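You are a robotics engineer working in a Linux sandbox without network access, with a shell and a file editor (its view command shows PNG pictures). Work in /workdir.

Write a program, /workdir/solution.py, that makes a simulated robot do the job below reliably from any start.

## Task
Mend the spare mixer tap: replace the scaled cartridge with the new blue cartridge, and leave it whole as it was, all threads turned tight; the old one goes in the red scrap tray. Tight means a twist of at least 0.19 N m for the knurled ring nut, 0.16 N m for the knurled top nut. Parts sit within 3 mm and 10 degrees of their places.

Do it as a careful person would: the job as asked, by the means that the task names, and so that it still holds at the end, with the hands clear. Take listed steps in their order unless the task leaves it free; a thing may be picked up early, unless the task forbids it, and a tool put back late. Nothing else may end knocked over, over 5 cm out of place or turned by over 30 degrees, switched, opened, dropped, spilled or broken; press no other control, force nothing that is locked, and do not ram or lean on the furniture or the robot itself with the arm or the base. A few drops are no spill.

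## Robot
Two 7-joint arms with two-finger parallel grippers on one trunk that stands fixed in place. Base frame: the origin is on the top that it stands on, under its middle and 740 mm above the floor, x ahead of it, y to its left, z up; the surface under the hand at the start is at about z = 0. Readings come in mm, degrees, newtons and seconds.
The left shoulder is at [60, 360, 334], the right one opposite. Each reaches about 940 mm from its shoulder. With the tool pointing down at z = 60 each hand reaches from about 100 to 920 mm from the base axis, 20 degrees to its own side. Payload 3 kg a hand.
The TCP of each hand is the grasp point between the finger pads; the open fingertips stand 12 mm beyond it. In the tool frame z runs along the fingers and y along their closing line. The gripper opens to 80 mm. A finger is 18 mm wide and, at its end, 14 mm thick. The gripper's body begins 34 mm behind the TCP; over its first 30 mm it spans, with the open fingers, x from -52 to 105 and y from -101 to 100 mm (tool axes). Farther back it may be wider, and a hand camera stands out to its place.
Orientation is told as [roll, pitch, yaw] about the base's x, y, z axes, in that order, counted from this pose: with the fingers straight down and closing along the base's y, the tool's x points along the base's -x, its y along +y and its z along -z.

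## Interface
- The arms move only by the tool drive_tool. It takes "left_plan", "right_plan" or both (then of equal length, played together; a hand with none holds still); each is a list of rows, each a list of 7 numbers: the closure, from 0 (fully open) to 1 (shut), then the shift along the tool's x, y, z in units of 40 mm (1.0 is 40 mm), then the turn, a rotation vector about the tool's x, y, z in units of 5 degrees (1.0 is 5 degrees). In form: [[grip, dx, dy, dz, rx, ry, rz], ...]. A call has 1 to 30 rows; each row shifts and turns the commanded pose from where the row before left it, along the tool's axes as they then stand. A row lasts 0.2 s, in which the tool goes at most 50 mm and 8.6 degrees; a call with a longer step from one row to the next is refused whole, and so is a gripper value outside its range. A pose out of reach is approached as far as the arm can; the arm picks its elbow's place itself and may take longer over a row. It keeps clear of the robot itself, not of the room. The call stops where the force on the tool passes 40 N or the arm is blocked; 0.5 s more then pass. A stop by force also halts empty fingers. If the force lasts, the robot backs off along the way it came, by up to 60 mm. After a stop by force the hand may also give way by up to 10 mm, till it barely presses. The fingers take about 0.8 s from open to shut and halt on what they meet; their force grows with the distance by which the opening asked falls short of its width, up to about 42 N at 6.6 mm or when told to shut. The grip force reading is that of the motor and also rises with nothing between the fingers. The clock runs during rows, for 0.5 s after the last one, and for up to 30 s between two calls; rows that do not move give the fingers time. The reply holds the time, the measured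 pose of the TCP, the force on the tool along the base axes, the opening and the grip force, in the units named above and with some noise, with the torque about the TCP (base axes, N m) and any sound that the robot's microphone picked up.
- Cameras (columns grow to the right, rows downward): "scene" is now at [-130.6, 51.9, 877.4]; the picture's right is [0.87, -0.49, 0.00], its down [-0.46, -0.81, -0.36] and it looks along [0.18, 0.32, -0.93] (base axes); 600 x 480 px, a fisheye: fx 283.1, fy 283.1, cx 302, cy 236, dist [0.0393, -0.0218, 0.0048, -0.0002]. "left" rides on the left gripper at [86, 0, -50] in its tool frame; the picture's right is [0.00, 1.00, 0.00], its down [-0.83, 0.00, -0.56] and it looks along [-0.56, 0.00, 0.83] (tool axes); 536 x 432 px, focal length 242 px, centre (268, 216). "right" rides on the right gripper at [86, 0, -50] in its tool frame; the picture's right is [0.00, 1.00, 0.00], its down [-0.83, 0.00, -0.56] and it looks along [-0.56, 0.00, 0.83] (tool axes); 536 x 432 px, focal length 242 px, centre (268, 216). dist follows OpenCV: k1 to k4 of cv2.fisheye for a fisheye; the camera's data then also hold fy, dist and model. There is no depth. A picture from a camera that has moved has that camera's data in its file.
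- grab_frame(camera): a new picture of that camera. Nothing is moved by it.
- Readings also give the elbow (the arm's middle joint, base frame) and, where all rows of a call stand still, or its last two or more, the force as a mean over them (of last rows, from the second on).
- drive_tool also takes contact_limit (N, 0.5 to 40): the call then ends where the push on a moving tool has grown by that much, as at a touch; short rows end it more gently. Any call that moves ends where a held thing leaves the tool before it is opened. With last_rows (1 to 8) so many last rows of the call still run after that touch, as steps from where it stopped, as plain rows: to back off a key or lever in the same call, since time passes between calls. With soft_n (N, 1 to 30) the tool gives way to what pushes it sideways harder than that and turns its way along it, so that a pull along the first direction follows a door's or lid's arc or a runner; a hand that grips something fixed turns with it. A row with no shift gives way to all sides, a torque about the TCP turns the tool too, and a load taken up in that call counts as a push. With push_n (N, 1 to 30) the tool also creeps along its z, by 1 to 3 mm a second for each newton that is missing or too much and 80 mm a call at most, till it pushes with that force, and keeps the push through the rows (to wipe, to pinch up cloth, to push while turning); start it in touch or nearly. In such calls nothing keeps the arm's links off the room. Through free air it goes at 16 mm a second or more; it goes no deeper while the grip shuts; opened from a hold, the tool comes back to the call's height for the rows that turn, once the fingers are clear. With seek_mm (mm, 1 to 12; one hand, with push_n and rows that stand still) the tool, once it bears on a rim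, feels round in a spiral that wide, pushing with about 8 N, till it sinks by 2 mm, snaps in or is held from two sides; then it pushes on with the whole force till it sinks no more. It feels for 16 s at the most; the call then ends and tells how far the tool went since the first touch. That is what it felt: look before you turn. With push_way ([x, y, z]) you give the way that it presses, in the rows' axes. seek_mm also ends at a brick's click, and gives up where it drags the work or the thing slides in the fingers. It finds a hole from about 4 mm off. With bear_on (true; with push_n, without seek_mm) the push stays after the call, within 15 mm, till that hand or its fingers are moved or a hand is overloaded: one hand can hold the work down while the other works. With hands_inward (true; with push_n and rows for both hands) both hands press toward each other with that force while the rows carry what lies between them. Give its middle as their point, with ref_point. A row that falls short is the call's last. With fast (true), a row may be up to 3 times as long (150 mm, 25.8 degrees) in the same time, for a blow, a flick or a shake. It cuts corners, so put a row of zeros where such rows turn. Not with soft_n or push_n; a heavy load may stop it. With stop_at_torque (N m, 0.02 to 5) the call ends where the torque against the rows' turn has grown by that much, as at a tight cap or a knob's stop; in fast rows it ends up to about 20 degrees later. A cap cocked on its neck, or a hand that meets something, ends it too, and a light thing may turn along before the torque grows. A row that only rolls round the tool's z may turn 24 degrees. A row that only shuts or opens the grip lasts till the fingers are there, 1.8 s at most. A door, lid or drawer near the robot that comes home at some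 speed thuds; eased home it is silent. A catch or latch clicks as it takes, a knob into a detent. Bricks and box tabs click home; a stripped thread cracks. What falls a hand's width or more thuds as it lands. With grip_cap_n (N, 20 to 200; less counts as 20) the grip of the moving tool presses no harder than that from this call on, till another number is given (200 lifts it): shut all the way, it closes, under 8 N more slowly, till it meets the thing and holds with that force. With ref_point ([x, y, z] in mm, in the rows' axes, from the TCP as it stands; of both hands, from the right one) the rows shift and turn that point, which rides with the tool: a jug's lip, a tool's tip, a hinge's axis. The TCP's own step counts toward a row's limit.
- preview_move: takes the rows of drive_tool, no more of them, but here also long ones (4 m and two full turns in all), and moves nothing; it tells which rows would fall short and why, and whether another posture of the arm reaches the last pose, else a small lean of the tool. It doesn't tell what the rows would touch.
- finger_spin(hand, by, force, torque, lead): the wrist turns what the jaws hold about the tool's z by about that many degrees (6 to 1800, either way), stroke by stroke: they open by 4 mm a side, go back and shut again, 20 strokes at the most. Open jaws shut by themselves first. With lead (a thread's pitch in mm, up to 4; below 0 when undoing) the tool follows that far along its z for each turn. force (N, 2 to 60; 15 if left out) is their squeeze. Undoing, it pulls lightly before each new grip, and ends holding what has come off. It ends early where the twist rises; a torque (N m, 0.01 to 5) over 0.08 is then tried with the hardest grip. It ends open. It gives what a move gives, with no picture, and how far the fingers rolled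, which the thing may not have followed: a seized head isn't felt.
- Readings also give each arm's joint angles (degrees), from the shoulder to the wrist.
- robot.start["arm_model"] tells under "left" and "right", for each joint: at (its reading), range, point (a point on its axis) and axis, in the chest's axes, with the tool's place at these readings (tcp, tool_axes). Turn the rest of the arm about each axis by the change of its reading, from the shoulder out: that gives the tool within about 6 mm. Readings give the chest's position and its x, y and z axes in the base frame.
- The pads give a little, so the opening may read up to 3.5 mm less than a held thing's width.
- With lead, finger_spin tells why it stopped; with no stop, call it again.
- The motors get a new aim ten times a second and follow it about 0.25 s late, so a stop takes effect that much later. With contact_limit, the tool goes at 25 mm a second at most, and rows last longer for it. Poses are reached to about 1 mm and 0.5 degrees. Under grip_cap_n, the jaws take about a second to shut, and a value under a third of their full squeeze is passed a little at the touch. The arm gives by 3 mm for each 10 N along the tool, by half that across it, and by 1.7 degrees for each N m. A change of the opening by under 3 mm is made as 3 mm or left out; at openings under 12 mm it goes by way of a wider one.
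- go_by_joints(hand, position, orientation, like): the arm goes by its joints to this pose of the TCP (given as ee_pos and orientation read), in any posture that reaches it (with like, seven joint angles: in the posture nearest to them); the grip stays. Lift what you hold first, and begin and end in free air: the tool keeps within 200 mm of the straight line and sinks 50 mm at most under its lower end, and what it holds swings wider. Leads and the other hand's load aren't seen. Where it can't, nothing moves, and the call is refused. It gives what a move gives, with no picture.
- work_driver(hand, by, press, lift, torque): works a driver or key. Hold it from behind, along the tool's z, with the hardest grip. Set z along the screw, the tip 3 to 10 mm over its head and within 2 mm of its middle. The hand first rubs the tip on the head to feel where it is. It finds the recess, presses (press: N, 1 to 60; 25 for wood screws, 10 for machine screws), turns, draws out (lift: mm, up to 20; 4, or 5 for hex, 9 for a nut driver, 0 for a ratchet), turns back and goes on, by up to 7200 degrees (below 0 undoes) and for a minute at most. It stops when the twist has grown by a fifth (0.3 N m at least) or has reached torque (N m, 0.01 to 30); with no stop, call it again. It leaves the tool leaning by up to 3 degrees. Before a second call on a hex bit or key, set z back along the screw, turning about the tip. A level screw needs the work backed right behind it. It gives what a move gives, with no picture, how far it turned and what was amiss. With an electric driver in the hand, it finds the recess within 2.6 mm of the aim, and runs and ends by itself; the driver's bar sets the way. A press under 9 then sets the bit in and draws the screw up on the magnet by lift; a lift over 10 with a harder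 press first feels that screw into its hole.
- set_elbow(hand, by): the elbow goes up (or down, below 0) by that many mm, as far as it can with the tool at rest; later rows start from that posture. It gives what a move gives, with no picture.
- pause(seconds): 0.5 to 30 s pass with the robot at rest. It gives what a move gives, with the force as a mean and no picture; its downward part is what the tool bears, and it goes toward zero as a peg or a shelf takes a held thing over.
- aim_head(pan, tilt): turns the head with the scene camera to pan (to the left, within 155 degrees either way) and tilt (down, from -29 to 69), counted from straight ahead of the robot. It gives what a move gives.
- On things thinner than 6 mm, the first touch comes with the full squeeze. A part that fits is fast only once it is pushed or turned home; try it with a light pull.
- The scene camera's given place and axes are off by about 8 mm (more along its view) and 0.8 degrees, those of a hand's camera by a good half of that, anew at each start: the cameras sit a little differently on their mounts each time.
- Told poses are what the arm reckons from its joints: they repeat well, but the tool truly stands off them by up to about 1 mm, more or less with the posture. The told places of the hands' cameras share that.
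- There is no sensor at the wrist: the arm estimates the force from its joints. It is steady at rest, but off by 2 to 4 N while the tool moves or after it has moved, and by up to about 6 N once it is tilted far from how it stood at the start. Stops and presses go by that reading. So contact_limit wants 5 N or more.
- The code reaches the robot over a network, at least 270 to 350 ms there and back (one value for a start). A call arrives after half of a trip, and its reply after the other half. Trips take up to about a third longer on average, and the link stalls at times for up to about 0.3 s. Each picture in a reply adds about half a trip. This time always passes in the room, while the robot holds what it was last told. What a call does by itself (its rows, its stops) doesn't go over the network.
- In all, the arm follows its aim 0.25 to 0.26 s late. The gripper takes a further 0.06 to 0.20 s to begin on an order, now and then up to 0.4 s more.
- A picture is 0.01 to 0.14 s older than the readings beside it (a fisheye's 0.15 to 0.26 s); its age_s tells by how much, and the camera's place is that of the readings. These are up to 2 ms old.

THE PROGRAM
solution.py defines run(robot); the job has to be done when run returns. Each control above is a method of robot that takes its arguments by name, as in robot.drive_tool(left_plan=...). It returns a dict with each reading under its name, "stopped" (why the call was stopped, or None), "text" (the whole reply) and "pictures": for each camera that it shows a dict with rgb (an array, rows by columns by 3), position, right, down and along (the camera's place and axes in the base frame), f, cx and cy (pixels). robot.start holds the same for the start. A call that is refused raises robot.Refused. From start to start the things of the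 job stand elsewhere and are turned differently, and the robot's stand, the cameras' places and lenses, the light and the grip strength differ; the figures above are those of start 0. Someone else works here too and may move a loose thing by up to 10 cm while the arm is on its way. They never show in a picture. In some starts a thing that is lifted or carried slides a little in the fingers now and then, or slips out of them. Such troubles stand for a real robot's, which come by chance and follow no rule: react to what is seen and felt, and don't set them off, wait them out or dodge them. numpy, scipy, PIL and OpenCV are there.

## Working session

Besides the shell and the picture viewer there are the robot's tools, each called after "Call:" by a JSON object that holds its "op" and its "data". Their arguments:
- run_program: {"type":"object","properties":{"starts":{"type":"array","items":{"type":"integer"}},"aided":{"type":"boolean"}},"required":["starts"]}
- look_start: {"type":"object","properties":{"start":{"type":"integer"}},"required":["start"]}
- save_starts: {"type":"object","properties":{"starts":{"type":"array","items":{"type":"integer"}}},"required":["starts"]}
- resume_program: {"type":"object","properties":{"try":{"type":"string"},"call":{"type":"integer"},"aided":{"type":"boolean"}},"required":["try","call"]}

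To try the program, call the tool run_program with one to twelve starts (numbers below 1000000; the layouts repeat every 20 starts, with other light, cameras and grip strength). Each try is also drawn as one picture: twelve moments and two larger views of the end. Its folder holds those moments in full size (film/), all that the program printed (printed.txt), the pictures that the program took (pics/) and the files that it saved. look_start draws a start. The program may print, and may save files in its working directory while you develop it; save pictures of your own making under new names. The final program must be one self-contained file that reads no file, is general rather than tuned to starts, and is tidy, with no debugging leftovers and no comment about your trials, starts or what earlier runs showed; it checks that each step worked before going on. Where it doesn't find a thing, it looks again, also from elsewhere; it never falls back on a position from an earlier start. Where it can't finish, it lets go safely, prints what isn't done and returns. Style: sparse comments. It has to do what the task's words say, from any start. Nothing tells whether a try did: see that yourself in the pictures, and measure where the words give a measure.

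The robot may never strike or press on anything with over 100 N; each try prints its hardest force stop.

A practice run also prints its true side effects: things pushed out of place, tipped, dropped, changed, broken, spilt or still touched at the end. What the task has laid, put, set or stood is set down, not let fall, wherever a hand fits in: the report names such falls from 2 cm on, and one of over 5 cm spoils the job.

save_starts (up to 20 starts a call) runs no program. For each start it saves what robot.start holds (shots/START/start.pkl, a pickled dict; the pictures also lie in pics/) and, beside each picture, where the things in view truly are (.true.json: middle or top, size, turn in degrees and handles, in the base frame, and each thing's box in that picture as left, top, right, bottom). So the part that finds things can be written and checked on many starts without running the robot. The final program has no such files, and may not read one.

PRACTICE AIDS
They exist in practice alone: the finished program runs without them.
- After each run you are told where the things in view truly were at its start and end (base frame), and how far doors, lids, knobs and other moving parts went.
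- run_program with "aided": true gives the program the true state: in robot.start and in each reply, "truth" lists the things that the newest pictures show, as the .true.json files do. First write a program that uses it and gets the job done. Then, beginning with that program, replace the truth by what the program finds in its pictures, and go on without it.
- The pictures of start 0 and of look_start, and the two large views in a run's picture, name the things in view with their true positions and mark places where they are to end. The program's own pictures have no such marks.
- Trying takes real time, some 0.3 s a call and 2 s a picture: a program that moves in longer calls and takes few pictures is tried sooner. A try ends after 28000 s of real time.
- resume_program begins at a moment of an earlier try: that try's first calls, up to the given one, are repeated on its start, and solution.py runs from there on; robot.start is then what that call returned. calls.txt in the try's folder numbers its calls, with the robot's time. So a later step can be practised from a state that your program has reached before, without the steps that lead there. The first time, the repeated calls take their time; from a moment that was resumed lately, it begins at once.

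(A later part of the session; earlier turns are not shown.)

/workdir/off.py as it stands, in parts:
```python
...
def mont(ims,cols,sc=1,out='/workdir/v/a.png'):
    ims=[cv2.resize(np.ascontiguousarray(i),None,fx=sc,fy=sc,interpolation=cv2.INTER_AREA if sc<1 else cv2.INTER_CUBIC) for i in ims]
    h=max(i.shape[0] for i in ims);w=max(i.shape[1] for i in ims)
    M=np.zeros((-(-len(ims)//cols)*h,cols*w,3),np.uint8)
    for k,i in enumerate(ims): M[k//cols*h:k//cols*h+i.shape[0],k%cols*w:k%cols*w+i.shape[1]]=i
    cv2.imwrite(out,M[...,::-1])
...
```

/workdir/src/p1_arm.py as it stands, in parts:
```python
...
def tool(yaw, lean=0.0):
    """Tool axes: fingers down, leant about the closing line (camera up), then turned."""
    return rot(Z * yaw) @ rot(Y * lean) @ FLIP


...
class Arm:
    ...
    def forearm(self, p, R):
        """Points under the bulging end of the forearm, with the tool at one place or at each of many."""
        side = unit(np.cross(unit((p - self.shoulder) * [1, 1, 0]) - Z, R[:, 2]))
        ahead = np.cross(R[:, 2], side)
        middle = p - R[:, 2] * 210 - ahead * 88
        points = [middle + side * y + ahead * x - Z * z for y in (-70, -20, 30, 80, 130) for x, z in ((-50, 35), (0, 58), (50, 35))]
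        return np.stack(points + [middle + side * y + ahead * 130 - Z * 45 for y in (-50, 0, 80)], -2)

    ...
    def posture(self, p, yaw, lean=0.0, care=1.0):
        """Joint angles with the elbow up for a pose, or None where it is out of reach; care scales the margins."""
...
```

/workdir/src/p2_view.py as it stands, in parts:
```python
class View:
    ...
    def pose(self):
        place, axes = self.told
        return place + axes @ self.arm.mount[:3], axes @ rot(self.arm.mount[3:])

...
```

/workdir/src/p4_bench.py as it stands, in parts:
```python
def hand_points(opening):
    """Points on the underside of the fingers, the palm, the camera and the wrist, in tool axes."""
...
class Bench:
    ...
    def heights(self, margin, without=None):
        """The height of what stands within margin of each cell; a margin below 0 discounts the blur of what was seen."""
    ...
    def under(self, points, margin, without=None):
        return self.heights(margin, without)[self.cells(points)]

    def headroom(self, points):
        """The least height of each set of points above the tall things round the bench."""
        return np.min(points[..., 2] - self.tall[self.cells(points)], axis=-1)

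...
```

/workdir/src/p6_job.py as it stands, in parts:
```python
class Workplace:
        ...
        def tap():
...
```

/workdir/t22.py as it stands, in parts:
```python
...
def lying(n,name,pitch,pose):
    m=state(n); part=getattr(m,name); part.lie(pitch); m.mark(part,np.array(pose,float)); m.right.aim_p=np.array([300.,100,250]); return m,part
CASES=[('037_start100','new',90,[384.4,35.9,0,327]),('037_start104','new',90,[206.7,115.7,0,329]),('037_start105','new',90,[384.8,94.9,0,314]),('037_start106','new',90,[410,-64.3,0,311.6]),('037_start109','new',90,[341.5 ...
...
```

```bash
cd /workdir; cat src/p2_view.py src/p3_find.py; cat off.py
```

```text
class View:
    """A hand camera's picture, with the camera's place as told and the arm that holds its correction."""

    PLACE, AXES = np.array([86.2, 0.0, -50.9]), rot(Y * -34) @ rot(Z * 90)

    def __init__(self, picture, arm):
        self.arm, self.opening = arm, arm.opening
        self.rgb = np.asarray(picture["rgb"])
        axes = np.array([picture["right"], picture["down"], picture["along"]], float).T
        self.told = np.array(picture["position"], float), Rotation.from_matrix(axes).as_matrix()
        self.f, self.centre = picture["f"], np.array([picture["cx"], picture["cy"]]) - 0.5
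        self.tool = self.told[1] @ self.AXES.T
        self.tcp = self.told[0] - self.tool @ self.PLACE
        self.log = np.log(cv2.GaussianBlur(self.rgb.astype(np.float32), (0, 0), 0.7) + 10)
        self.size = np.array(self.rgb.shape[1::-1])
        self.cache = {}
        self.body = np.concatenate([a.outline() for a in arm.pair])

    @property
    def pose(self):
        place, axes = self.told
        return place + axes @ self.arm.mount[:3], axes @ rot(self.arm.mount[3:])

    def project(self, points):
        place, axes = self.pose
        local = (np.asarray(points, float) - place) @ axes
        return self.centre + self.f * local[..., :2] / np.maximum(local[..., 2:], 1e-3)

    def rays(self, pixels):
        flat = (np.asarray(pixels, float) - self.centre) / self.f
        return np.concatenate([flat, np.ones_like(flat[..., :1])], -1) @ self.pose[1].T

    def on_level(self, pixels, z):
        place, rays = self.pose[0], self.rays(pixels)
        return place + rays * ((z - place[2]) / np.minimum(rays[..., 2:], -1e-3))

    def sample(self, image, pixels, outside=0.0):
        pixels = np.asarray(pixels, np.float32)
        flat = np.clip(pixels.reshape(-1, 2), -9, 9999)
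        count = len(flat)
        grid = np.resize(flat, (count // 1000 + 1, 1000, 2))
        values = cv2.remap(image.astype(np.float32, copy=False), grid, None, cv2.INTER_LINEAR, borderValue=(outside,) * 3)
        return values.reshape(-1, *image.shape[2:])[:count].reshape(*pixels.shape[:-1], *image.shape[2:])

    @property
    def clear(self):
        """Pixels that the fingers do not hide."""
        if "clear" not in self.cache:
            mask = np.ones(self.rgb.shape[:2], np.uint8)
            for side in (-1, 1):
                corners = [[x, side * (self.opening / 2 + y), z] for x in (-12, 12)
                           for y, z in ((-3, 15), (16, 15), (-3, -14), (30, -22), (2, -45), (44, -45))]
                outline = cv2.convexHull(self.project(self.tcp + corners @ self.tool.T).astype(np.int32))
                cv2.fillConvexPoly(mask, outline, 0)
            self.cache["clear"] = mask > 0
        return self.cache["clear"]

    @property
    def ground(self):
        """Where each pixel's ray meets the level of the bench."""
        return self.on_level(np.indices(self.size).T, 0.0)

    @property
    def smooth(self):
        if "smooth" not in self.cache:
            soft = cv2.GaussianBlur(self.log, (0, 0), 1.0)
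            slope = np.hypot(cv2.Sobel(soft, cv2.CV_32F, 1, 0), cv2.Sobel(soft, cv2.CV_32F, 0, 1)).mean(2) / 8
            self.cache["smooth"] = slope < max(0.011, 3.2 * np.percentile(slope, 25))
        return self.cache["smooth"]

    @property
    def tint(self):
        """Log colours with the bench's grey taken as neutral."""
        if "tint" not in self.cache:
            plain = self.log[self.smooth & self.clear]
            plain = plain[np.ptp(plain, axis=1) < max(0.35, np.percentile(np.ptp(plain, axis=1), 20))]
            self.cache["tint"] = self.log - np.median(plain, axis=0)
        return self.cache["tint"]

    @property
    def bare(self):
        """Pixels that show the bare bench: large, smooth and grey."""
        if "bare" not in self.cache:
            ground = self.ground
            mask = self.smooth & self.clear & (np.ptp(self.tint, axis=2) < 0.2) & (np.abs(self.tint.mean(2)) < 0.6)
            mask &= (ground[..., :2] > Bench.LOW - 50).all(2) & (ground[..., :2] < Bench.HIGH + 50).all(2)
            mask = mask.astype(np.uint8)
            depth = (self.body - self.pose[0]) @ self.pose[1][:, 2]
            for pixel, distance in zip(self.project(self.body), depth):
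                if distance > 120 and np.abs(pixel).max() < 2000:
                    cv2.circle(mask, pixel.astype(int), int(75 * self.f / distance), 0, -1)
            mask = cv2.morphologyEx(mask, cv2.MORPH_OPEN, np.ones((3, 3), np.uint8))
            _, labels, stats, _ = cv2.connectedComponentsWithStats(mask, connectivity=4)
            self.cache["bare"] = (stats[:, 4] > 7000)[labels] & (mask > 0)
        return self.cache["bare"]


def ramp(value, low, high):
    return np.clip((value - low) / (high - low), 0, 1)


def colour(view, kind):
    """How much each pixel looks like the board's wood, the tray's red or the cartridge's blue."""
    red, green, blue = np.moveaxis(view.tint, 2, 0)
    if kind == "wood":
        return ramp(red - blue, 0.12, 0.28) * ramp(green, -0.12, -0.3) * ramp(red - green, 0.52, 0.4) * ramp(green - blue, 0.0, 0.08)
    if kind == "red":
        return ramp(red - green, 0.3, 0.55) * ramp(np.abs(blue - green), 0.3, 0.15) * ramp(green, -0.3, -0.6)
    return ramp(blue - red, 0.35, 0.8) * ramp(blue - green, 0.2, 0.42) * ramp(green, -0.15, -0.4)


def disc(radius):
    reach = int(np.ceil(radius))
    kernel = (np.hypot(*np.mgrid[-reach:reach + 1, -reach:reach + 1]) <= radius).astype(np.float32)
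    return kernel / kernel.sum()


def spot(views, kind, z, radius, margin, near=None, within=1e9):
    """The place at height z where the views agree best on a patch of this colour and size, and its score."""
    cell = 4.0
    grid = np.moveaxis(np.mgrid[-90:620:cell, -480:760:cell], 0, -1)
    points = np.dstack([grid, np.full(grid.shape[:2], z)])
    total, seen = np.zeros((2, *grid.shape[:2]), np.float32)
    for view in views:
        pixels = view.project(points)
        weight = view.sample(view.clear, pixels)
        total += weight * view.sample(colour(view, kind), pixels)
        seen += weight
    mean = total / (seen + 0.5)
    inner, outer = radius / cell, (radius + margin) / cell
    middle, both = (cv2.filter2D(mean, -1, disc(r)) for r in (inner, outer))
    score = middle - np.maximum(both * outer ** 2 - middle * inner ** 2, 0) / (outer ** 2 - inner ** 2)
    if near is not None:
        score[np.linalg.norm(grid - near[:2], axis=2) > within] = -1
    best = np.unravel_index(score.argmax(), score.shape)
    return at(grid[best], 0), float(score[best])


def box(x0, x1, y0, y1, z0, z1):
    return np.array([[x, y, z] for x in (x0, x1) for y in (y0, y1) for z in (z0, z1)], float)


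def drum(radius, z0, z1, top=None, count=32):
    ring = np.array([heading(a) for a in np.arange(count) * 360 / count])
    return np.concatenate([ring * radius + Z * z0, ring * (top or radius) + Z * z1])


def placed(pieces, pose):
    """Pieces moved to a pose: x, y, z, yaw, and where given the tilts about x and y."""
    turn = rot(np.r_[pose[4:6], 0, 0, 0][:3] * [1, 1, 0]) @ rot(Z * pose[3])
    return [piece @ turn.T + pose[:3] for piece in pieces]


def trace(view, pieces, spacing=2.5):
    """Samples on the outlines of convex pieces, of which the later ones hide the earlier."""
    pixels = view.project(np.concatenate(pieces))
    firsts = np.cumsum([0] + [len(piece) for piece in pieces])
    ends, shares, owners, hulls = [], [], [], []
    for index, (first, last) in enumerate(zip(firsts, firsts[1:])):
        hull = first + cv2.convexHull(pixels[first:last].astype(np.float32), returnPoints=False).ravel()
        hull = np.r_[hull, hull[0]]
        way = np.r_[0, np.cumsum(np.linalg.norm(np.diff(pixels[hull], axis=0), axis=1) + 1e-6)]
        along = np.interp(np.linspace(0, way[-1], int(min(way[-1] / spacing, 300)) + 4)[1:] - 1e-3, way, np.arange(len(way)))
        side = along.astype(int)
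        ends.append(np.c_[hull[side], hull[side + 1]])
        shares.append(along - side)
        owners.append(np.full(len(side), index))
        hulls.append(pixels[hull[:-1]].astype(np.float32))
    ends, shares, owners = np.concatenate(ends), np.concatenate(shares)[:, None], np.concatenate(owners)
    step = pixels[ends[:, 1]] - pixels[ends[:, 0]]
    where = pixels[ends[:, 0]] + step * shares
    normals = step[:, ::-1] * [1, -1] / (np.linalg.norm(step, axis=1, keepdims=True) + 1e-9)
    keep = (where > 4).all(1) & (where < view.size - 5).all(1)
    for index, hull in enumerate(hulls):
        for k in np.flatnonzero(keep & (owners < index)):
            keep[k] = cv2.pointPolygonTest(hull, where[k].tolist(), True) < -1.5
    return ends[keep], shares[keep], where[keep], normals[keep]


def edges(view, where, normals, reach, kind):
    """How far along each normal the nearest strong edge lies, and how well it is seen."""
    offsets = np.arange(-reach - 3, reach + 3.1, 0.5)
    lines = where[:, None] + normals[:, None] * offsets[:, None]
    across = normals[:, None, ::-1] * [1, -1]
    profile = sum(view.sample(view.rgb, lines + across * k) for k in (-1, 0, 1)) / 3
    slope = ndimage.gaussian_filter1d(profile, 1.5, axis=1, order=1) * 2
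    strength = np.linalg.norm(slope, axis=2)
    trust = ramp(strength, 2, 14) * (0.7 + 0.3 * ramp(strength, 10, 60))
    if kind == "pad":
        trust = ramp(slope.mean(2), 2.5, 10) * ramp(np.roll(profile.mean(2), 5, 1), 140, 100)
        trust *= normals[:, :1] * np.sign(where[:, :1] - view.centre[0]) > -0.3
    else:
        trust *= view.sample(view.clear, lines) > 0.99
    if kind in ("wood", "red", "blue"):
        like = view.sample(colour(view, kind), lines)
        trust *= ramp(np.roll(like, 5, 1) - np.roll(like, -5, 1), 0.1, 0.6)
    peak = (strength >= np.roll(strength, 1, 1)) & (strength > np.roll(strength, -1, 1)) & (np.abs(offsets) <= reach)
    best = (trust * peak * np.exp(-0.6 * (offsets / reach) ** 2))[:, 1:-1].argmax(1) + 1
    row = np.arange(len(best))
    before, middle, after = (strength[row, best + k] for k in (-1, 0, 1))
    shift = 0.25 * (after - before) / np.maximum(2 * middle - before - after, 1e-6)
    return offsets[best] + np.clip(shift, -0.5, 0.5), (trust * peak)[row, best]


def fit(jobs, start, doubt, reaches=(8, 5, 3, 2)):
    """Adjust values, each within its doubt, till the jobs' shapes lie on edges; a job is (view, shape, kind).

    Gives the values and the share of the outlines that found an edge."""
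    start, doubt = np.array(start, float), np.array(doubt, float)
    free, values, share = np.flatnonzero(doubt), start.copy(), 0.0
    for reach in reaches:
        marks = []
        for view, shape, kind in jobs:
            ends, shares, where, normals = trace(view, shape(values, view))
            if len(where):
                offsets, trust = edges(view, where, normals, reach, kind)
                marks.append((view, shape, ends, shares, where + normals * offsets[:, None], normals, trust))
        if not marks:
            break
        trust = np.concatenate([mark[-1] for mark in marks])

        def misses(guess):
            parts = []
            for view, shape, ends, shares, targets, normals, _ in marks:
                corners = np.concatenate(shape(guess, view))
                points = corners[ends[:, 0]] * (1 - shares) + corners[ends[:, 1]] * shares
                parts.append(((view.project(points) - targets) * normals).sum(1))
            return np.concatenate(parts)

        miss = misses(values)
        J = np.array([misses(values + np.eye(len(values))[k] * doubt[k] * 0.01) - miss for k in free]).T / 0.01
        change, away = np.zeros(len(free)), ((values - start)[free] / doubt[free])
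        for width in np.array([1.0, 0.6, 0.4, 0.3, 0.25, 0.25]) * reach:
            weight = 0.3 * trust / (1 + ((miss + J @ change) / width) ** 2) ** 2
            change = -np.linalg.solve(J.T @ (J * weight[:, None]) + np.eye(len(free)), J.T @ (weight * miss) + away)
        values[free] += change * doubt[free]
        share = float(np.mean(trust * (np.abs(misses(values)) < 1.2)))
    return values, share


BOARD = [box(-54.6, 73.6, -49.7, 49.7, 0, 16.9)]
BAR = np.array([[x, side * y, z] for x, y in ((20, 11), (93, 8.7), (97.3, 4.7)) for side in (-1, 1) for z in (10,)], float)
TRAY = [np.concatenate([drum(9, 0, 25, count=12) + [x, y, 0] for x in (-48.5, 48.5) for y in (-38.5, 38.5)])]
MOUNT_DOUBT = [2.6, 2.6, 6.0, 0.35, 0.35, 0.35]


def pads(view):
    """The two faces of each finger pad that the camera sees."""
    faces = []
    for side in (-1, 1):
        inner = view.opening / 2 + 2
        faces += [box(-8.55, 8.55, side * inner, side * (inner + 6.15), -4.8, -4.8),
                  box(8.55, 8.55, side * inner, side * (inner + 7.35), -4.8, 10.5)]
    return [face @ view.tool.T + view.tcp for face in faces]


def locate(views, pieces, kind, starts, doubt, reaches=(8, 5, 3, 2)):
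    """The best of the poses that the pieces settle in from these starts, and its share of edges."""
    jobs = [(view, lambda pose, _: placed(pieces, pose), kind) for view in views]
    return max((fit(jobs, start, doubt, reaches) for start in starts), key=lambda result: result[1])


def calibrate(arm, views):
    """Correct a camera's mount by the dark finger pads, which stay in place from picture to picture."""
    def shape(mount, view):
        arm.mount = mount
        return pads(view)

    views = [view for view in views if view.arm is arm]
    view, grey = views[-1], np.mean([view.rgb.mean(2) for view in views], axis=0)
    faces = shape(np.zeros(6), view)
    ends, shares, where, normals = trace(view, faces, 4)
    outer = normals[:, 0] * np.sign(where[:, 0] - view.centre[0]) > -0.3
    corners = np.concatenate(faces)
    points = (corners[ends[:, 0]] * (1 - shares) + corners[ends[:, 1]] * shares)[outer]
    shifts = np.mgrid[-16:16.1:1.3, -16:16.1:1.3, -27:27.1:3].reshape(3, -1).T
    pixels = view.project(points - (shifts @ view.told[1].T)[:, None])
    inside, outside = (view.sample(grey, pixels + normals[outer] * k) for k in (-3, 3))
    score = (ramp(outside - inside, 5, 50) * ramp(inside, 140, 100)).mean(1)
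    jobs = [(view, shape, "pad") for view in views[-3:]]
    fits = [fit(jobs, np.r_[shifts[k], 0, 0, 0], MOUNT_DOUBT, (6, 4, 2)) for k in np.argsort(-score)[:6]]
    arm.mount = max(fits, key=lambda result: result[1])[0]


def refine(arms, views, tap):
    """Fit the pose of the tap's board and the cameras' mounts together."""
    def mounted(shape):
        def inner(values, view):
            view.arm.mount = values[4:].reshape(-1, 6)[arms.index(view.arm)]
            return shape(values, view)
        return inner

    jobs = [(view, mounted(lambda pose, _: placed(BOARD, pose[:4])), "wood") for view in views]
    for arm in arms:
        jobs += [(view, mounted(lambda _, view: pads(view)), "pad") for view in views if view.arm is arm][-4:]
    start = np.concatenate([tap] + [arm.mount for arm in arms])
    values, _ = fit(jobs, start, [8, 8, 0.3, 5] + MOUNT_DOUBT * len(arms), (6, 4, 2.5, 2))
    for arm, mount in zip(arms, values[4:].reshape(-1, 6)):
        arm.mount = mount
    return values[:4]


def find_tap(views, rough):
    """The pose of the tap's board, its x along the spout, or None."""
    starts = [np.r_[(rough - heading(yaw) * 9.5)[:2], 0, yaw] for yaw in range(0, 180, 20)]
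    pose, share = locate(views, BOARD, "wood", starts, [15, 15, 0, 20], (16, 10, 6, 3))
    other = np.r_[pose[:3] + heading(pose[3]) * 19, pose[3] + 180]
    bars = [locate(views, [BAR + Z * 117], None, [start], [1.5, 1.5, 1.5, 5], (5, 3, 2))[1] for start in (pose, other)]
    if share < 0.2 or max(bars) < 0.35:
        return None
    return (pose, other)[int(np.argmax(bars))]


def lug_angle(views, pose):
    """The bearing of the lug that stands out from the top of a cartridge's body."""
    angles = np.arange(0, 360, 2)
    ring = np.array([heading(angle) for angle in angles])
    total, seen = np.zeros((2, len(angles)))
    for view in views:
        blue = view.tint[..., 2] - view.tint[..., 0] - 0.3 * view.tint[..., 1]
        hull = cv2.convexHull(view.project(placed(CARTRIDGE, pose)[0]).astype(np.float32))
        lug, beyond = (view.project(pose[:3] + ring * radius + Z * 31) for radius in (19.6, 25))
        body = np.median(view.sample(blue, view.project(pose[:3] + ring * 15 + Z * 33)))
        outside = np.array([-cv2.pointPolygonTest(hull, pixel.tolist(), True) for pixel in lug])
        weight = ramp(outside, 0.6, 1.8) * (view.sample(view.clear, beyond) > 0.99)
        ground = view.sample(blue, beyond)
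        total += weight * np.clip((view.sample(blue, lug) - ground) / np.maximum(body - ground, 0.4), 0, 1)
        seen += weight
    bump = ndimage.gaussian_filter1d((total + 0.05) / (seen + 0.25), 3, mode="wrap")
    return float(angles[bump.argmax()])


def likeness(views, flats, centre, reach, yaws=(0,)):
    """A grid round a place, and for each yaw how well the views show these level outlines about each of its points."""
    span = int(np.abs(np.concatenate(flats)[:, :2]).max()) + 10
    grid = np.moveaxis(np.mgrid[-reach - span:reach + span + 1, -reach - span:reach + span + 1], 0, -1) + centre[:2]
    spokes = np.add.outer(np.arange(span, -span - 1, -1), 1j * np.arange(span, -span - 1, -1))
    total, seen = np.zeros((2, len(yaws), 2 * reach + 1, 2 * reach + 1))
    for flat in flats:
        z, slants, clears = flat[:, 2].mean(), 0.0, 0.0
        for view in views:
            pixels = view.project(np.dstack([grid, np.full(grid.shape[:2], z + centre[2])]))
            clear = cv2.erode(view.sample(view.clear, pixels), np.ones((5, 5))) > 0.99
            dx, dy = np.gradient(cv2.GaussianBlur(view.sample(view.log, pixels), (0, 0), 0.7), axis=(0, 1))
            slant = ((dx + 1j * dy) ** 2).mean(2)
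            slants, clears = slants + clear * slant / (np.abs(slant) + 0.001), clears + clear
        hull = cv2.convexHull(flat[:, :2].round(1).astype(np.float32))[:, 0] @ [1, 1j]
        for k, yaw in enumerate(yaws):
            corners = hull * np.exp(1j * np.radians(yaw))
            normals = np.exp(-1j * np.angle(-1j * (np.roll(corners, -1) - corners)))
            beyond = ((spokes[..., None] - corners) * normals).real
            line = np.exp(-beyond.max(2) ** 2)
            line *= (1 if z > 1 else 0.5) / line.sum()
            total[k] += fftconvolve(slants, line * normals[beyond.argmax(2)] ** 2, "valid").real
            seen[k] += fftconvolve(clears, line, "valid")
    return grid[span:-span, span:-span], total / (seen + 0.5)


def bar_angle(views, pose, angles):
    """The bearing of the lever's bar, and its share of edges."""
    starts = [np.r_[pose[:3], angle] for angle in angles]
    rough = locate(views, [BAR], None, starts, [0, 0, 0, 2], (5,))[0]
    pose, share = locate(views, [BAR], None, [rough], [0, 0, 2, 3], (5, 3, 2))
    return pose[3], share
"""offline helpers"""
import pickle,glob,json,sys,time,os
import numpy as np,cv2
exec(''.join(open(f).read() for f in sorted(glob.glob('/workdir/src/p[0-9]*.py'))))
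def loadpic(f):
    j=json.load(open(f[:-4]+'.json')); j['rgb']=cv2.imread(f)[...,::-1].copy(); return j
class Rb: pass
def arms_of(start,d):
    r=Rb(); r.start=dict(start); r.start['pictures']={s:loadpic(f'{d}/pics/000_{s}.png') for s in ('left','right')}
    A={s:Arm(r,s) for s in ('left','right')}
    for a in A.values(): a.pair=list(A.values())
    return A
def survey(d):
    D=pickle.load(open(d+'/data.pkl','rb')); A=arms_of(D['start'],d); V=[]
    for s in D['shots']:
        [a.read(s['reply']) for a in A.values()]; v=View(s['pic'],A[s['side']]); v.tag=s['tag']; v.reply=s['reply']; V.append(v)
    return A,V,D['truth']
SURV=sorted(glob.glob('/workdir/runs/019_*')+glob.glob('/workdir/runs/020_*'))
def mont(ims,cols,sc=1,out='/workdir/v/a.png'):
    ims=[cv2.resize(np.ascontiguousarray(i),None,fx=sc,fy=sc,interpolation=cv2.INTER_AREA if sc<1 else cv2.INTER_CUBIC) for i in ims]
    h=max(i.shape[0] for i in ims);w=max(i.shape[1] for i in ims)
    M=np.zeros((-(-len(ims)//cols)*h,cols*w,3),np.uint8)
    for k,i in enumerate(ims): M[k//cols*h:k//cols*h+i.shape[0],k%cols*w:k%cols*w+i.shape[1]]=i
    cv2.imwrite(out,M[...,::-1])
def draw(v,pieces,sc=3,box_=None,col=(0,255,0),im=None,pad=25):
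    e,s,w,n=trace(v,pieces,2)
    if im is None: im=cv2.resize(v.rgb,None,fx=sc,fy=sc,interpolation=cv2.INTER_CUBIC)
    for p in w: cv2.circle(im,tuple(np.round((p+0.5)*sc-0.5).astype(int)),1 if sc>3 else 0,col,-1)
    if box_ is None: return im
    c=(w.min(0)+w.max(0))/2 if len(w) else v.size/2
    return cv2.getRectSubPix(im,(box_[0]*sc,box_[1]*sc),tuple(map(float,c*sc)))
import lg
def views_log(n):
    """-> arms, dict(index->View), D ; views carry .stack, .truth, .mount"""
    d,D=lg.load(n); A=arms_of(D['start'],d); V={}
    for i,e in enumerate(D['log']):
        r=e.get('reply')
        if not r: continue
        if 'left_ee_pos' in r:
            for a in A.values(): a.read(r)
        if 'pic' in e:
            p=dict(e['pic']); p['rgb']=cv2.imdecode(p['rgb'],1)
            v=View(p,A[e['kw']['camera']]); v.stack='/'.join(e['stack']); v.truth={t['name']:t for t in r.get('truth',[])}; v.mount=e['mount']; v.i=i
            V[i]=v; v.arm.mount=e['mount']
    return A,V,D
```

```bash
cd /workdir; python nts.py 038_start116 220; python nts.py 037_ 200 | grep -E "==|FOUND|FAIL|STOOD|plan|tumble" | cut -c1-200
```

```text
== 038_start116
  115 dropped top nut r at[293.3 163.8 159.5] lean0 w0.0 inhand[ 52.2 -20. 133.6] tilt180 stopped in row 5 (right hand): the held thing left the tool; the commanded pose is now the measured one
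  131 spy top nut v1 1.20p180e[-0.2 -0.5] 0.94p0e[-0.2 -1.8] 0.62p180e[-14.6 3.3] moved56 tilt180
  144 spy top nut v2 1.35p180e[ 0.2 -0. ] 0.98p0e[ 1.3 -0.1] 0.60p90e[-1.3 0.3] moved1 tilt180
  157 carry lever r at[150.1 90.5 74.1] lean0 w37.3 inhand[ 0.7 -0.1 10.1] tilt7 
  262 draw_out new cartridge [62. 9.5] [20 15 10 5] [390. 80. 49.]
  277 dropped new cartridge r at[389.5 40.3 146.4] lean30 w0.0 inhand[-49.1 31.3 99.4] tilt0 heard: thud | stopped in row 6 (right hand): the held thing left the tool; the commanded pose is now the measured one
  291 spy new cartridge v1 1.47p0e[-0.5 -0.1] 0.53p90e[30.7 9.4] moved33 tilt0
  317 draw_out new cartridge [62. 9.5] [20 15 10 5] [390. 80. 49.]
  340 choice new cartridge [20 15 10 5] None
  511 spy top nut v2 1.40p180e[-0.1 0.5] 0.72p180e[-54.3 80.2] 0.50p180e[ -39.6 -109.9] moved0 tilt180
  T 3 3
== 037_start100
  158 FOUND top nut 0 [ 199. -220.3 0. 0. ] (array([232., -5., 145.]), -77.0, 0)
  169 FAIL top nut the top nut cannot be reached
  227 FOUND dome 180 [344.09 134.06 0. 0. ] (array([344., 133., 14.]), 63.0, 180)
  236 plan dome 180 right (180, (340, 0), (array([320., 290., 22.]), np.int64(45), -32), (array([330. , 370. , 25.96]), np.int64(225), 56))
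  274 tumble 1.14 [0.5 0.4 0.2]
  340 plan dome 90 right (0, (np.float64(43.78377540962373), 0), (array([350. , 310. , 25.7]), np.int64(210), 45), (array([320. , 290. , 16.94]), np.int64(45), -31))
  421 plan dome 90 right (0, (np.float64(44.14223919278696), 0), (array([350. , 310. , 25.7]), np.int64(210), 45), (array([320. , 290. , 16.94]), np.int64(45), -31))
  445 plan dome 90 right (180, (np.float64(226.1219708672203), 0), (array([320. , 310. , 25.7]), np.int64(30), -32), (array([290. , 380. , 21.39]), np.int64(240), 56))
  483 tumble -3.39 [0.1 1. 0.3]
  579 STOOD dome (array([361., 80., 14.]), -98.0, 0)
  644 FOUND ring nut 180 [210.05 346.52 0. 0. ] (array([210., 347., 8.]), -154.0, 180)
  649 plan ring nut 180 right (0, (320, 45), None, (array([280. , 300. , 31.77]), np.int64(135), -43))
  671 tumble -1.17 [-1.7 1.7 0.7]
  716 plan ring nut 90 right (180, (np.float64(315.84969774880506), 15), (array([280. , 280. , 23.2]), np.int64(135), -32), (array([290. , 230. , 17.08]), np.int64(105), 44))
  758 tumble -1.18 [-1.8 1.3 -1.1]
  822 STOOD ring nut (array([340., 1., 8.]), -70.0, 0)
  872 FOUND new cartridge 90 [384.38 35.88 0. 327.19] (array([371.74, 44.82, 17. ]), 57.0, 90)
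  872 FAIL new cartridge the new cartridge has fallen over and cannot be stood up
== 037_start102
  194 FAIL top nut the top nut was not found
  259 FOUND dome 180 [205.34 116.57 0. 0. ] (array([205., 116., 14.]), -89.0, 180)
  259 FAIL dome the dome has fallen over and cannot be stood up
  321 FOUND ring nut 180 [ 0.61 81.14 0. 0. ] (array([ 0., 82., 8.]), -69.0, 180)
  321 FAIL ring nut the ring nut has fallen over and cannot be stood up
  390 FOUND new cartridge 0 [358.26 418.75 0. 226. ] (array([358.06, 419.06, 36. ]), -45.0, 0)
  415 STOOD new cartridge (array([391.21, 350.49, 36. ]), -8.0, 0)
== 037_start104
  159 FOUND top nut 0 [266.08 324.13 0. 0. ] (array([266., 324., 8.]), 149.0, 0)
  199 STOOD top nut (array([351., 271., 8.]), 3.0, 0)
  269 FOUND dome 0 [366.28 56.07 0. 0. ] (array([365., 56., 14.]), -17.0, 0)
  294 STOOD dome (array([400., 90., 14.]), -17.0, 0)
  364 FOUND ring nut 0 [118.51 257.7 0. 0. ] (array([118., 258., 8.]), 16.0, 0)
  364 FAIL ring nut the ring nut cannot be reached
  426 FOUND new cartridge 90 [206.67 115.69 0. 329.34] (array([194.71, 122.77, 20. ]), 59.0, 83)
  426 FAIL new cartridge the new cartridge has fallen over and cannot be stood up
== 037_start105
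  137 FOUND top nut 180 [387.88 207.19 0. 0. ] (array([388., 207., 8.]), -76.0, 180)
  148 FAIL top nut the top nut has fallen over and cannot be stood up
  214 FOUND dome 0 [97.87 92.03 0. 0. ] (array([98., 92., 14.]), -59.0, 0)
  238 STOOD dome (array([130., 91., 14.]), -7.0, 0)
  309 FOUND ring nut 0 [397.61 260.35 0. 0. ] (array([398., 260., 8.]), 114.0, 0)
  335 STOOD ring nut (array([440., 140., 8.]), 91.0, 0)
  388 FOUND new cartridge 90 [384.83 94.88 0. 314.21] (array([375.94, 106.06, 17. ]), 45.0, 90)
  388 FAIL new cartridge the new cartridge has fallen over and cannot be stood up
== 037_start106
  185 FOUND top nut 0 [-9.15 71.02 0. 0. ] (array([-9., 71., 8.]), -180.0, 0)
  197 FAIL top nut the top nut cannot be reached
  267 FOUND dome 0 [360.07 120.47 0. 0. ] (array([360., 120., 14.]), -21.0, 0)
  290 STOOD dome (array([379., 141., 14.]), -36.0, 0)
  368 FOUND ring nut 0 [137.17 170.67 0. 0. ] (array([136., 171., 8.]), -83.0, 0)
  395 STOOD ring nut (array([170., 171., 8.]), -41.0, 0)
  446 FOUND new cartridge 90 [409.97 -64.32 0. 311.6 ] (array([399.98, -53.9 , 17. ]), 43.0, 90)
  446 FAIL new cartridge the new cartridge has fallen over and cannot be stood up
== 037_start109
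  180 FAIL top nut the top nut was not found
  281 FOUND dome 0 [367.56 118.05 0. 0. ] (array([368., 118., 14.]), 47.0, 0)
  305 STOOD dome (array([367., 110., 14.]), 47.0, 0)
  368 FOUND ring nut 0 [448.36 230.43 0. 0. ] (array([449., 230., 8.]), 99.0, 0)
  394 STOOD ring nut (array([180., 159., 8.]), 129.0, 0)
  447 FOUND new cartridge 90 [341.53 229.12 0. 83.76] (array([341.84, 214.51, 17. ]), 174.0, 90)
  447 FAIL new cartridge the new cartridge has fallen over and cannot be stood up
```

```bash
cd /workdir; cat t23.py; python t23.py 2>&1 | tail -15; sed -i "s/^CASES=\[/CASES=[('038_start116','nut',180,[319,114,17,0]),/" t22.py; time python t22.py
```

```text
from lg import *
n=0
for d in sorted(glob.glob('/workdir/runs/0*')):
    if int(d.split('/')[-1][:3])<24 or d.split('/')[-1][:3] in ('030','032','036','037'): continue
    try: L=pickle.load(open(d+'/log.pkl','rb'))['log']
    except Exception: continue
    n+=1
    for i,e in enumerate(L):
        r=e.get('reply',{})
        if 'left the tool' in r.get('text',''):
            s='left' if 'left_plan' in e['kw'] else 'right'
            name=[x.split(':')[1] for x in e['stack'] if ':' in x]; name=name[-1] if name else 'old'
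            j=max(k for k in range(i) if any('shut' in x for x in L[k]['stack']) and 'clock' in L[k].get('reply',{}))
            key={'new cartridge':'blue c','old':'scaled','old cartridge':'scaled'}.get(name,name)
            ts=[t for f in L[i:i+40] for t in f.get('reply',{}).get('truth',[]) if key in t['name'] and 'centre' in t and f['call']=='grab_frame']
            print(d[-12:],name,e['stack'][-3:-1],'grip',L[j]['reply'][s+'_ee_pos'],'drop',r[s+'_ee_pos'],'dt',round(r['clock']-L[j]['reply']['clock']),[(t['centre'],t['tilt']) for t in ts[:1]])
print(n)
/027_start65 lever ['feel', 'move'] grip [400.1, 50.1, 14.5] drop [399.9, 50.8, 39.1] dt 3 [([430.0, 75.0, 8.0], 0)]
/027_start70 top nut ['go', 'follow'] grip [231.8, 94.6, 150.2] drop [335.0, 159.5, 141.2] dt 14 [([321.0, 170.0, 8.0], 180)]
/033_start99 top nut ['go', 'follow'] grip [281.8, 45.1, 150.5] drop [281.5, 44.5, 177.9] dt 12 [([277.0, 45.0, 147.0], 33)]
/034_start99 dome ['go', 'follow'] grip [389.6, 40.6, 21.3] drop [311.9, 45.7, 179.6] dt 6 [([382.0, 40.0, 14.0], 0)]
035_start106 new cartridge ['go', 'follow'] grip [181.6, 105.7, 49.0] drop [203.5, 95.3, 150.4] dt 5 [([180.0, 106.0, 36.0], 0)]
038_start110 ring nut ['arrives', 'follow'] grip [140.2, 159.6, 13.9] drop [140.7, 159.6, 43.9] dt 4 [([139.0, 161.0, 8.0], 0)]
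038_start116 top nut ['arrives', 'follow'] grip [281.7, 45.0, 151.4] drop [293.3, 163.8, 159.5] dt 13 [([319.0, 114.0, 26.0], 180)]
038_start116 new cartridge ['arrives', 'follow'] grip [380.8, -19.1, 61.6] drop [389.5, 40.3, 146.4] dt 5 [([386.0, 6.0, 36.0], 0)]
62
('038_start116', 'nut', 180, [319, 114, 17, 0])
  turn 0 []
  turn 180 []
   -32 [(array([330., 350.,  21.]), np.int64(225)), (array([140.,  70.,  17.]), np.int64(75))] between (array([270., 260.,  17.]), np.int64(240))
   45 [None, (array([270., 260.,  17.]), np.int64(240))] between (array([140.,  70.,  17.]), np.int64(75))
   -20 [None, (array([330., 350.,  21.]), np.int64(225))] between (array([130.,  70.,  17.]), np.int64(225))
   30 [None, None] between (array([140.,  70.,  17.]), np.int64(75))
('037_start100', 'new', 90, [384.4, 35.9, 0, 327])
  turn 0 []
  turn 180 []
   -32 [(array([250., 200.,  50.]), np.int64(90)), (array([330.,  70.,  52.]), np.int64(180))] between (array([270., 230.,  17.]), np.int64(225))
   45 [(array([260., 200.,  50.]), np.int64(210)), (array([290., 190.,  52.]), np.int64(225))] between (array([290., 230.,  17.]), np.int64(105))
   -20 [None, (array([250., 200.,  52.]), np.int64(60))] between (array([310., 200.,  17.]), np.int64(15))
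   30 [(array([260., 200.,  61.]), np.int64(225)), (array([250., 200.,  52.]), np.int64(240))] between (array([290., 220.,  17.]), np.int64(15))
('037_start104', 'new', 90, [206.7, 115.7, 0, 329])
  turn 0 []
  turn 180 []
   -32 [(array([200., 160.,  50.]), np.int64(180)), (array([400., 180.,  52.]), np.int64(180))] between (array([360., 200.,  17.]), np.int64(180))
   45 [(array([350., 200.,  50.]), np.int64(195)), (array([350., 210.,  52.]), np.int64(195))] between (array([410., 180.,  17.]), np.int64(165))
   -20 [None, (array([200., 150.,  52.]), np.int64(180))] between (array([360., 200.,  17.]), np.int64(180))
   30 [(array([360., 220.,  61.]), np.int64(135)), (array([350., 210.,  52.]), np.int64(210))] between (array([160., 150.,  17.]), np.int64(15))
('037_start105', 'new', 90, [384.8, 94.9, 0, 314])
  turn 0 []
  turn 180 []
   -32 [(array([140., 160.,  50.]), np.int64(0)), (array([200., 110.,  52.]), np.int64(180))] between (array([330., 250.,  17.]), np.int64(255))
   45 [(array([350., 160.,  50.]), np.int64(210)), (array([360., 110.,  52.]), np.int64(180))] between (array([370., 290.,  17.]), np.int64(225))
   -20 [(array([ 60., 130.,  50.]), np.int64(30)), (array([130., 150.,  52.]), np.int64(30))] between (array([360., 150.,  17.]), np.int64(180))
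   30 [(array([370., 260.,  61.]), np.int64(90)), (array([350., 160.,  52.]), np.int64(210))] between (array([340., 270.,  17.]), np.int64(15))
('037_start106', 'new', 90, [410, -64.3, 0, 311.6])
  turn 0 []
  turn 180 []
   -32 [(array([140., 100.,  50.]), np.int64(15)), (array([170., 110.,  52.]), np.int64(0))] between (array([120., 130.,  17.]), np.int64(240))
   45 [(array([370., 200.,  50.]), np.int64(225)), (array([370., 200.,  52.]), np.int64(210))] between (array([400., 220.,  17.]), np.int64(165))
   -20 [None, (array([140., 100.,  52.]), np.int64(15))] between (array([380., 240.,  17.]), np.int64(0))
   30 [(array([140., 110.,  61.]), np.int64(210)), (array([140., 110.,  52.]), np.int64(225))] between (array([140., 100.,  17.]), np.int64(75))
('037_start109', 'new', 90, [341.5, 229, 0, 84])
  turn 0 []
  turn 180 []
   -32 [(array([240., 190.,  50.]), np.int64(180)), (array([330., 180.,  52.]), np.int64(30))] between (array([130., 120.,  17.]), np.int64(195))
   45 [(array([330., 180.,  50.]), np.int64(210)), (array([340., 160.,  52.]), np.int64(210))] between (array([380., 370.,  17.]), np.int64(180))
   -20 [None, (array([240., 190.,  52.]), np.int64(180))] between (array([380., 230.,  17.]), np.int64(0))
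   30 [(array([140., 120.,  61.]), np.int64(240)), (array([330., 180.,  52.]), np.int64(210))] between (array([120., 130.,  17.]), np.int64(15))
('037_start105', 'nut', 180, [388, 207, 0, 0])
  turn 0 []
  turn 180 []
   -32 [(array([390., 250.,  21.]), np.int64(150)), (array([380., 240.,  17.]), np.int64(180))] between (array([360., 200.,  17.]), np.int64(240))
   45 [None, (array([360., 200.,  17.]), np.int64(240))] between (array([380., 280.,  17.]), np.int64(225))
   -20 [None, (array([390., 250.,  21.]), np.int64(150))] between (array([360., 220.,  17.]), np.int64(240))
   30 [None, None] between (array([350., 240.,  17.]), np.int64(90))
('037_start102', 'dome', 180, [205, 116.6, 0, 0])
  turn 0 []
  turn 180 []
   -32 [None, (array([180.,  70.,  30.]), np.int64(165))] between (array([ 90., 150.,  22.]), np.int64(105))
   45 [(array([110., 150.,  32.]), np.int64(225)), (array([160.,  90.,  30.]), np.int64(255))] between (array([130.,  70.,  22.]), np.int64(75))
   -20 [None, None] between (array([150., 120.,  22.]), np.int64(75))
   30 [None, (array([110., 150.,  37.]), np.int64(225))] between (array([170.,  90.,  22.]), np.int64(180))
real	3m26.258s
user	3m24.696s
sys	0m1.976s
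```

```bash
cd /workdir; cat > t24.py <<'E'
from t22 import *
CASES+= [('038_start96','ring',0,[307,169,0,0]),('037_start104','ring',0,[118.5,257.7,0,0]),('037_start106','nut',0,[-9,71,0,0])]
ims=[]
for c in CASES:
    m,part=lying(*c); p=part.pose[:3]+Z*part.grip; facing=part.pose[3]; print(c, m.tap.round())
    pts=hand_points(part.width+16)
    for arm in m.arms:
      best=[]
      for lean in (0,15,-15,30,-30,45):
        for d in (range(0,360,10) if part.pitch!=90 else [t+k for t in (0,180) for k in (-30,-15,0,15,30)]):
            yaw=facing+d
            if arm.posture(p,yaw,lean) is None: continue
            h=pts@tool(yaw,lean).T+p; u=m.bench.under(h,5,part.name); r=h[:,2]-np.where(u>0,u,-12); k=r.argmin()
            best.append((min(round(r[k]),round(m.bench.headroom(arm.forearm(p,tool(yaw,lean))))),round(r[k]),d,lean,pts[k].round().astype(int).tolist(),h[k].round().astype(int).tolist()))
      print('  ',arm.side,len(best),sum(b[0]>5 for b in best))
      for b in sorted(best,reverse=True)[:3]: print('     ',b)
    im=col(m.bench.heights(1)); ims.append(cv2.resize(im,None,fx=2,fy=2,interpolation=cv2.INTER_NEAREST)[30:,70:-130])
mont(ims,4,1)
E
time python t24.py
```

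```text
('038_start116', 'nut', 180, [319, 114, 17, 0]) [281.  45.   0.  90.]
   left 163 0
      (-38, -11, 0, 30, [86, -17, -48], [269, 97, 119])
      (-64, -64, 180, -30, [111, -17, -66], [448, 131, 36])
      (-76, -76, 180, -15, [-21, 57, -34], [308, 57, 72])
   right 177 0
      (-12, -11, 0, 30, [86, -17, -48], [269, 97, 119])
      (-64, -64, 180, -30, [111, -17, -66], [448, 131, 36])
      (-76, -76, 180, -15, [-21, 57, -34], [308, 57, 72])
('037_start100', 'new', 90, [384.4, 35.9, 0, 327]) [232.  -5.   0.  90.]
   left 44 0
      (-28, -28, 210, 30, [10, -27, 12], [400, 62, 12])
      (-48, -48, 195, 30, [10, -34, 12], [409, 64, 12])
      (-49, -49, 210, 45, [-61, 22, -170], [220, 22, 94])
   right 49 0
      (-28, -28, 210, 30, [10, -27, 12], [400, 62, 12])
      (-48, -48, 195, 30, [10, -34, 12], [409, 64, 12])
      (-49, -49, 210, 45, [-61, 22, -170], [220, 22, 94])
('037_start104', 'new', 90, [206.7, 115.7, 0, 329]) [283.  95.   0.  90.]
   left 43 0
      (-13, -13, 30, -30, [0, -20, 12], [212, 95, 7])
      (-14, -14, 15, -30, [10, -34, 12], [195, 83, 2])
      (-15, -15, 195, 45, [-10, 34, 12], [199, 82, 2])
   right 47 0
      (-15, -15, 195, 45, [-10, 34, 12], [199, 82, 2])
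      (-18, -18, 210, 45, [-10, 20, 12], [208, 95, 2])
      (-37, -37, 150, 15, [-21, -103, -34], [283, 191, 45])
('037_start105', 'new', 90, [384.8, 94.9, 0, 314]) [282.  45.   0.  90.]
   left 43 4
      (17, 17, 210, 0, [-10, -20, 12], [381, 117, 5])
      (14, 14, 210, 15, [-10, 49, -20], [357, 52, 34])
      (12, 12, 30, 30, [-53, -17, -43], [445, 60, 28])
   right 47 4
      (17, 17, 210, 0, [-10, -20, 12], [381, 117, 5])
      (14, 14, 210, 15, [-10, 49, -20], [357, 52, 34])
      (12, 12, 30, 30, [-53, -17, -43], [445, 60, 28])
('037_start106', 'new', 90, [410, -64.3, 0, 311.6]) [282.  45.  -0.  90.]
   left 50 0
      (-94, -94, 150, 45, [10, 34, 12], [379, -86, 16])
      (-98, -98, 210, -30, [-10, 34, 12], [385, -92, 12])
      (-98, -98, 30, 30, [10, -34, 12], [385, -92, 12])
   right 48 0
      (-94, -94, 150, 45, [10, 34, 12], [379, -86, 16])
      (-98, -98, 210, -30, [-10, 34, 12], [385, -92, 12])
      (-98, -98, 30, 30, [10, -34, 12], [385, -92, 12])
('037_start109', 'new', 90, [341.5, 229, 0, 84]) [282.  45.   0.  90.]
   left 48 0
      (-20, -20, 195, 0, [0, -20, 12], [321, 226, 5])
      (-20, -20, 180, 0, [-10, -20, 12], [320, 221, 5])
      (-20, -20, 165, 0, [-10, -20, 12], [319, 227, 5])
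   right 41 0
      (-20, -20, 165, 0, [-10, -20, 12], [319, 227, 5])
      (-20, -20, 150, 0, [-10, -20, 12], [319, 233, 5])
      (-20, -20, 15, 0, [-10, 20, 12], [320, 236, 5])
('037_start105', 'nut', 180, [388, 207, 0, 0]) [282.  45.   0.  90.]
   left 160 24
      (17, 17, 250, 0, [-10, -20, 12], [366, 204, 5])
      (17, 17, 240, 0, [-10, -20, 12], [366, 208, 5])
      (17, 17, 230, 0, [-10, -20, 12], [367, 212, 5])
   right 169 21
      (17, 17, 240, 0, [-10, -20, 12], [366, 208, 5])
      (17, 17, 230, 0, [-10, -20, 12], [367, 212, 5])
      (17, 17, 220, 0, [-10, -20, 12], [368, 216, 5])
('037_start102', 'dome', 180, [205, 116.6, 0, 0]) [282. 346.   0.  90.]
   left 160 0
      (-7, -7, 190, 15, [10, 47, 12], [226, 72, 13])
      (-8, -8, 190, 30, [0, 47, 12], [219, 71, 12])
      (-8, -8, 10, -30, [0, -47, 12], [219, 71, 12])
   right 168 0
      (-7, -7, 190, 15, [10, 47, 12], [226, 72, 13])
      (-8, -8, 190, 30, [0, 47, 12], [219, 71, 12])
      (-9, -9, 190, 45, [-54, 45, -250], [1, 35, 161])
('038_start96', 'ring', 0, [307, 169, 0, 0]) [282.  45.  -0.  90.]
   left 154 0
      (-28, -28, 30, 30, [21, 11, -34], [300, 178, 54])
      (-28, -28, 20, 30, [21, 11, -34], [302, 179, 54])
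      (-29, -29, 210, -15, [-21, -23, -34], [286, 183, 53])
   right 176 0
      (-28, -28, 30, 30, [21, 11, -34], [300, 178, 54])
      (-28, -28, 20, 30, [21, 11, -34], [302, 179, 54])
      (-29, -29, 210, -15, [-21, -23, -34], [286, 183, 53])
('037_start104', 'ring', 0, [118.5, 257.7, 0, 0]) [283.  95.   0.  90.]
   left 9 0
      (-191, -191, 320, 45, [86, 17, -48], [109, 288, 109])
      (-191, -191, 310, 45, [86, 0, -48], [101, 278, 109])
      (-191, -191, 300, 45, [86, 0, -48], [105, 281, 109])
   right 176 0
      (-26, -26, 130, -30, [10, -38, 12], [149, 280, -1])
      (-191, -191, 320, 45, [86, 17, -48], [109, 288, 109])
      (-191, -191, 310, 45, [86, 0, -48], [101, 278, 109])
('037_start106', 'nut', 0, [-9, 71, 0, 0]) [282.  45.  -0.  90.]
   left 160 0
      (-161, -161, 220, -30, [-10, 27, 12], [-3, 41, 9])
      (-161, -161, 210, -30, [-10, 34, 12], [-5, 35, 9])
      (-164, -164, 30, 45, [0, -34, 12], [0, 38, 6])
   right 163 0
      (-161, -161, 220, -30, [-10, 27, 12], [-3, 41, 9])
      (-161, -161, 210, -30, [-10, 34, 12], [-5, 35, 9])
      (-161, -161, 40, 45, [98, -17, -50], [-24, 36, 119])
real	1m1.025s
user	0m59.170s
sys	0m2.605s
```

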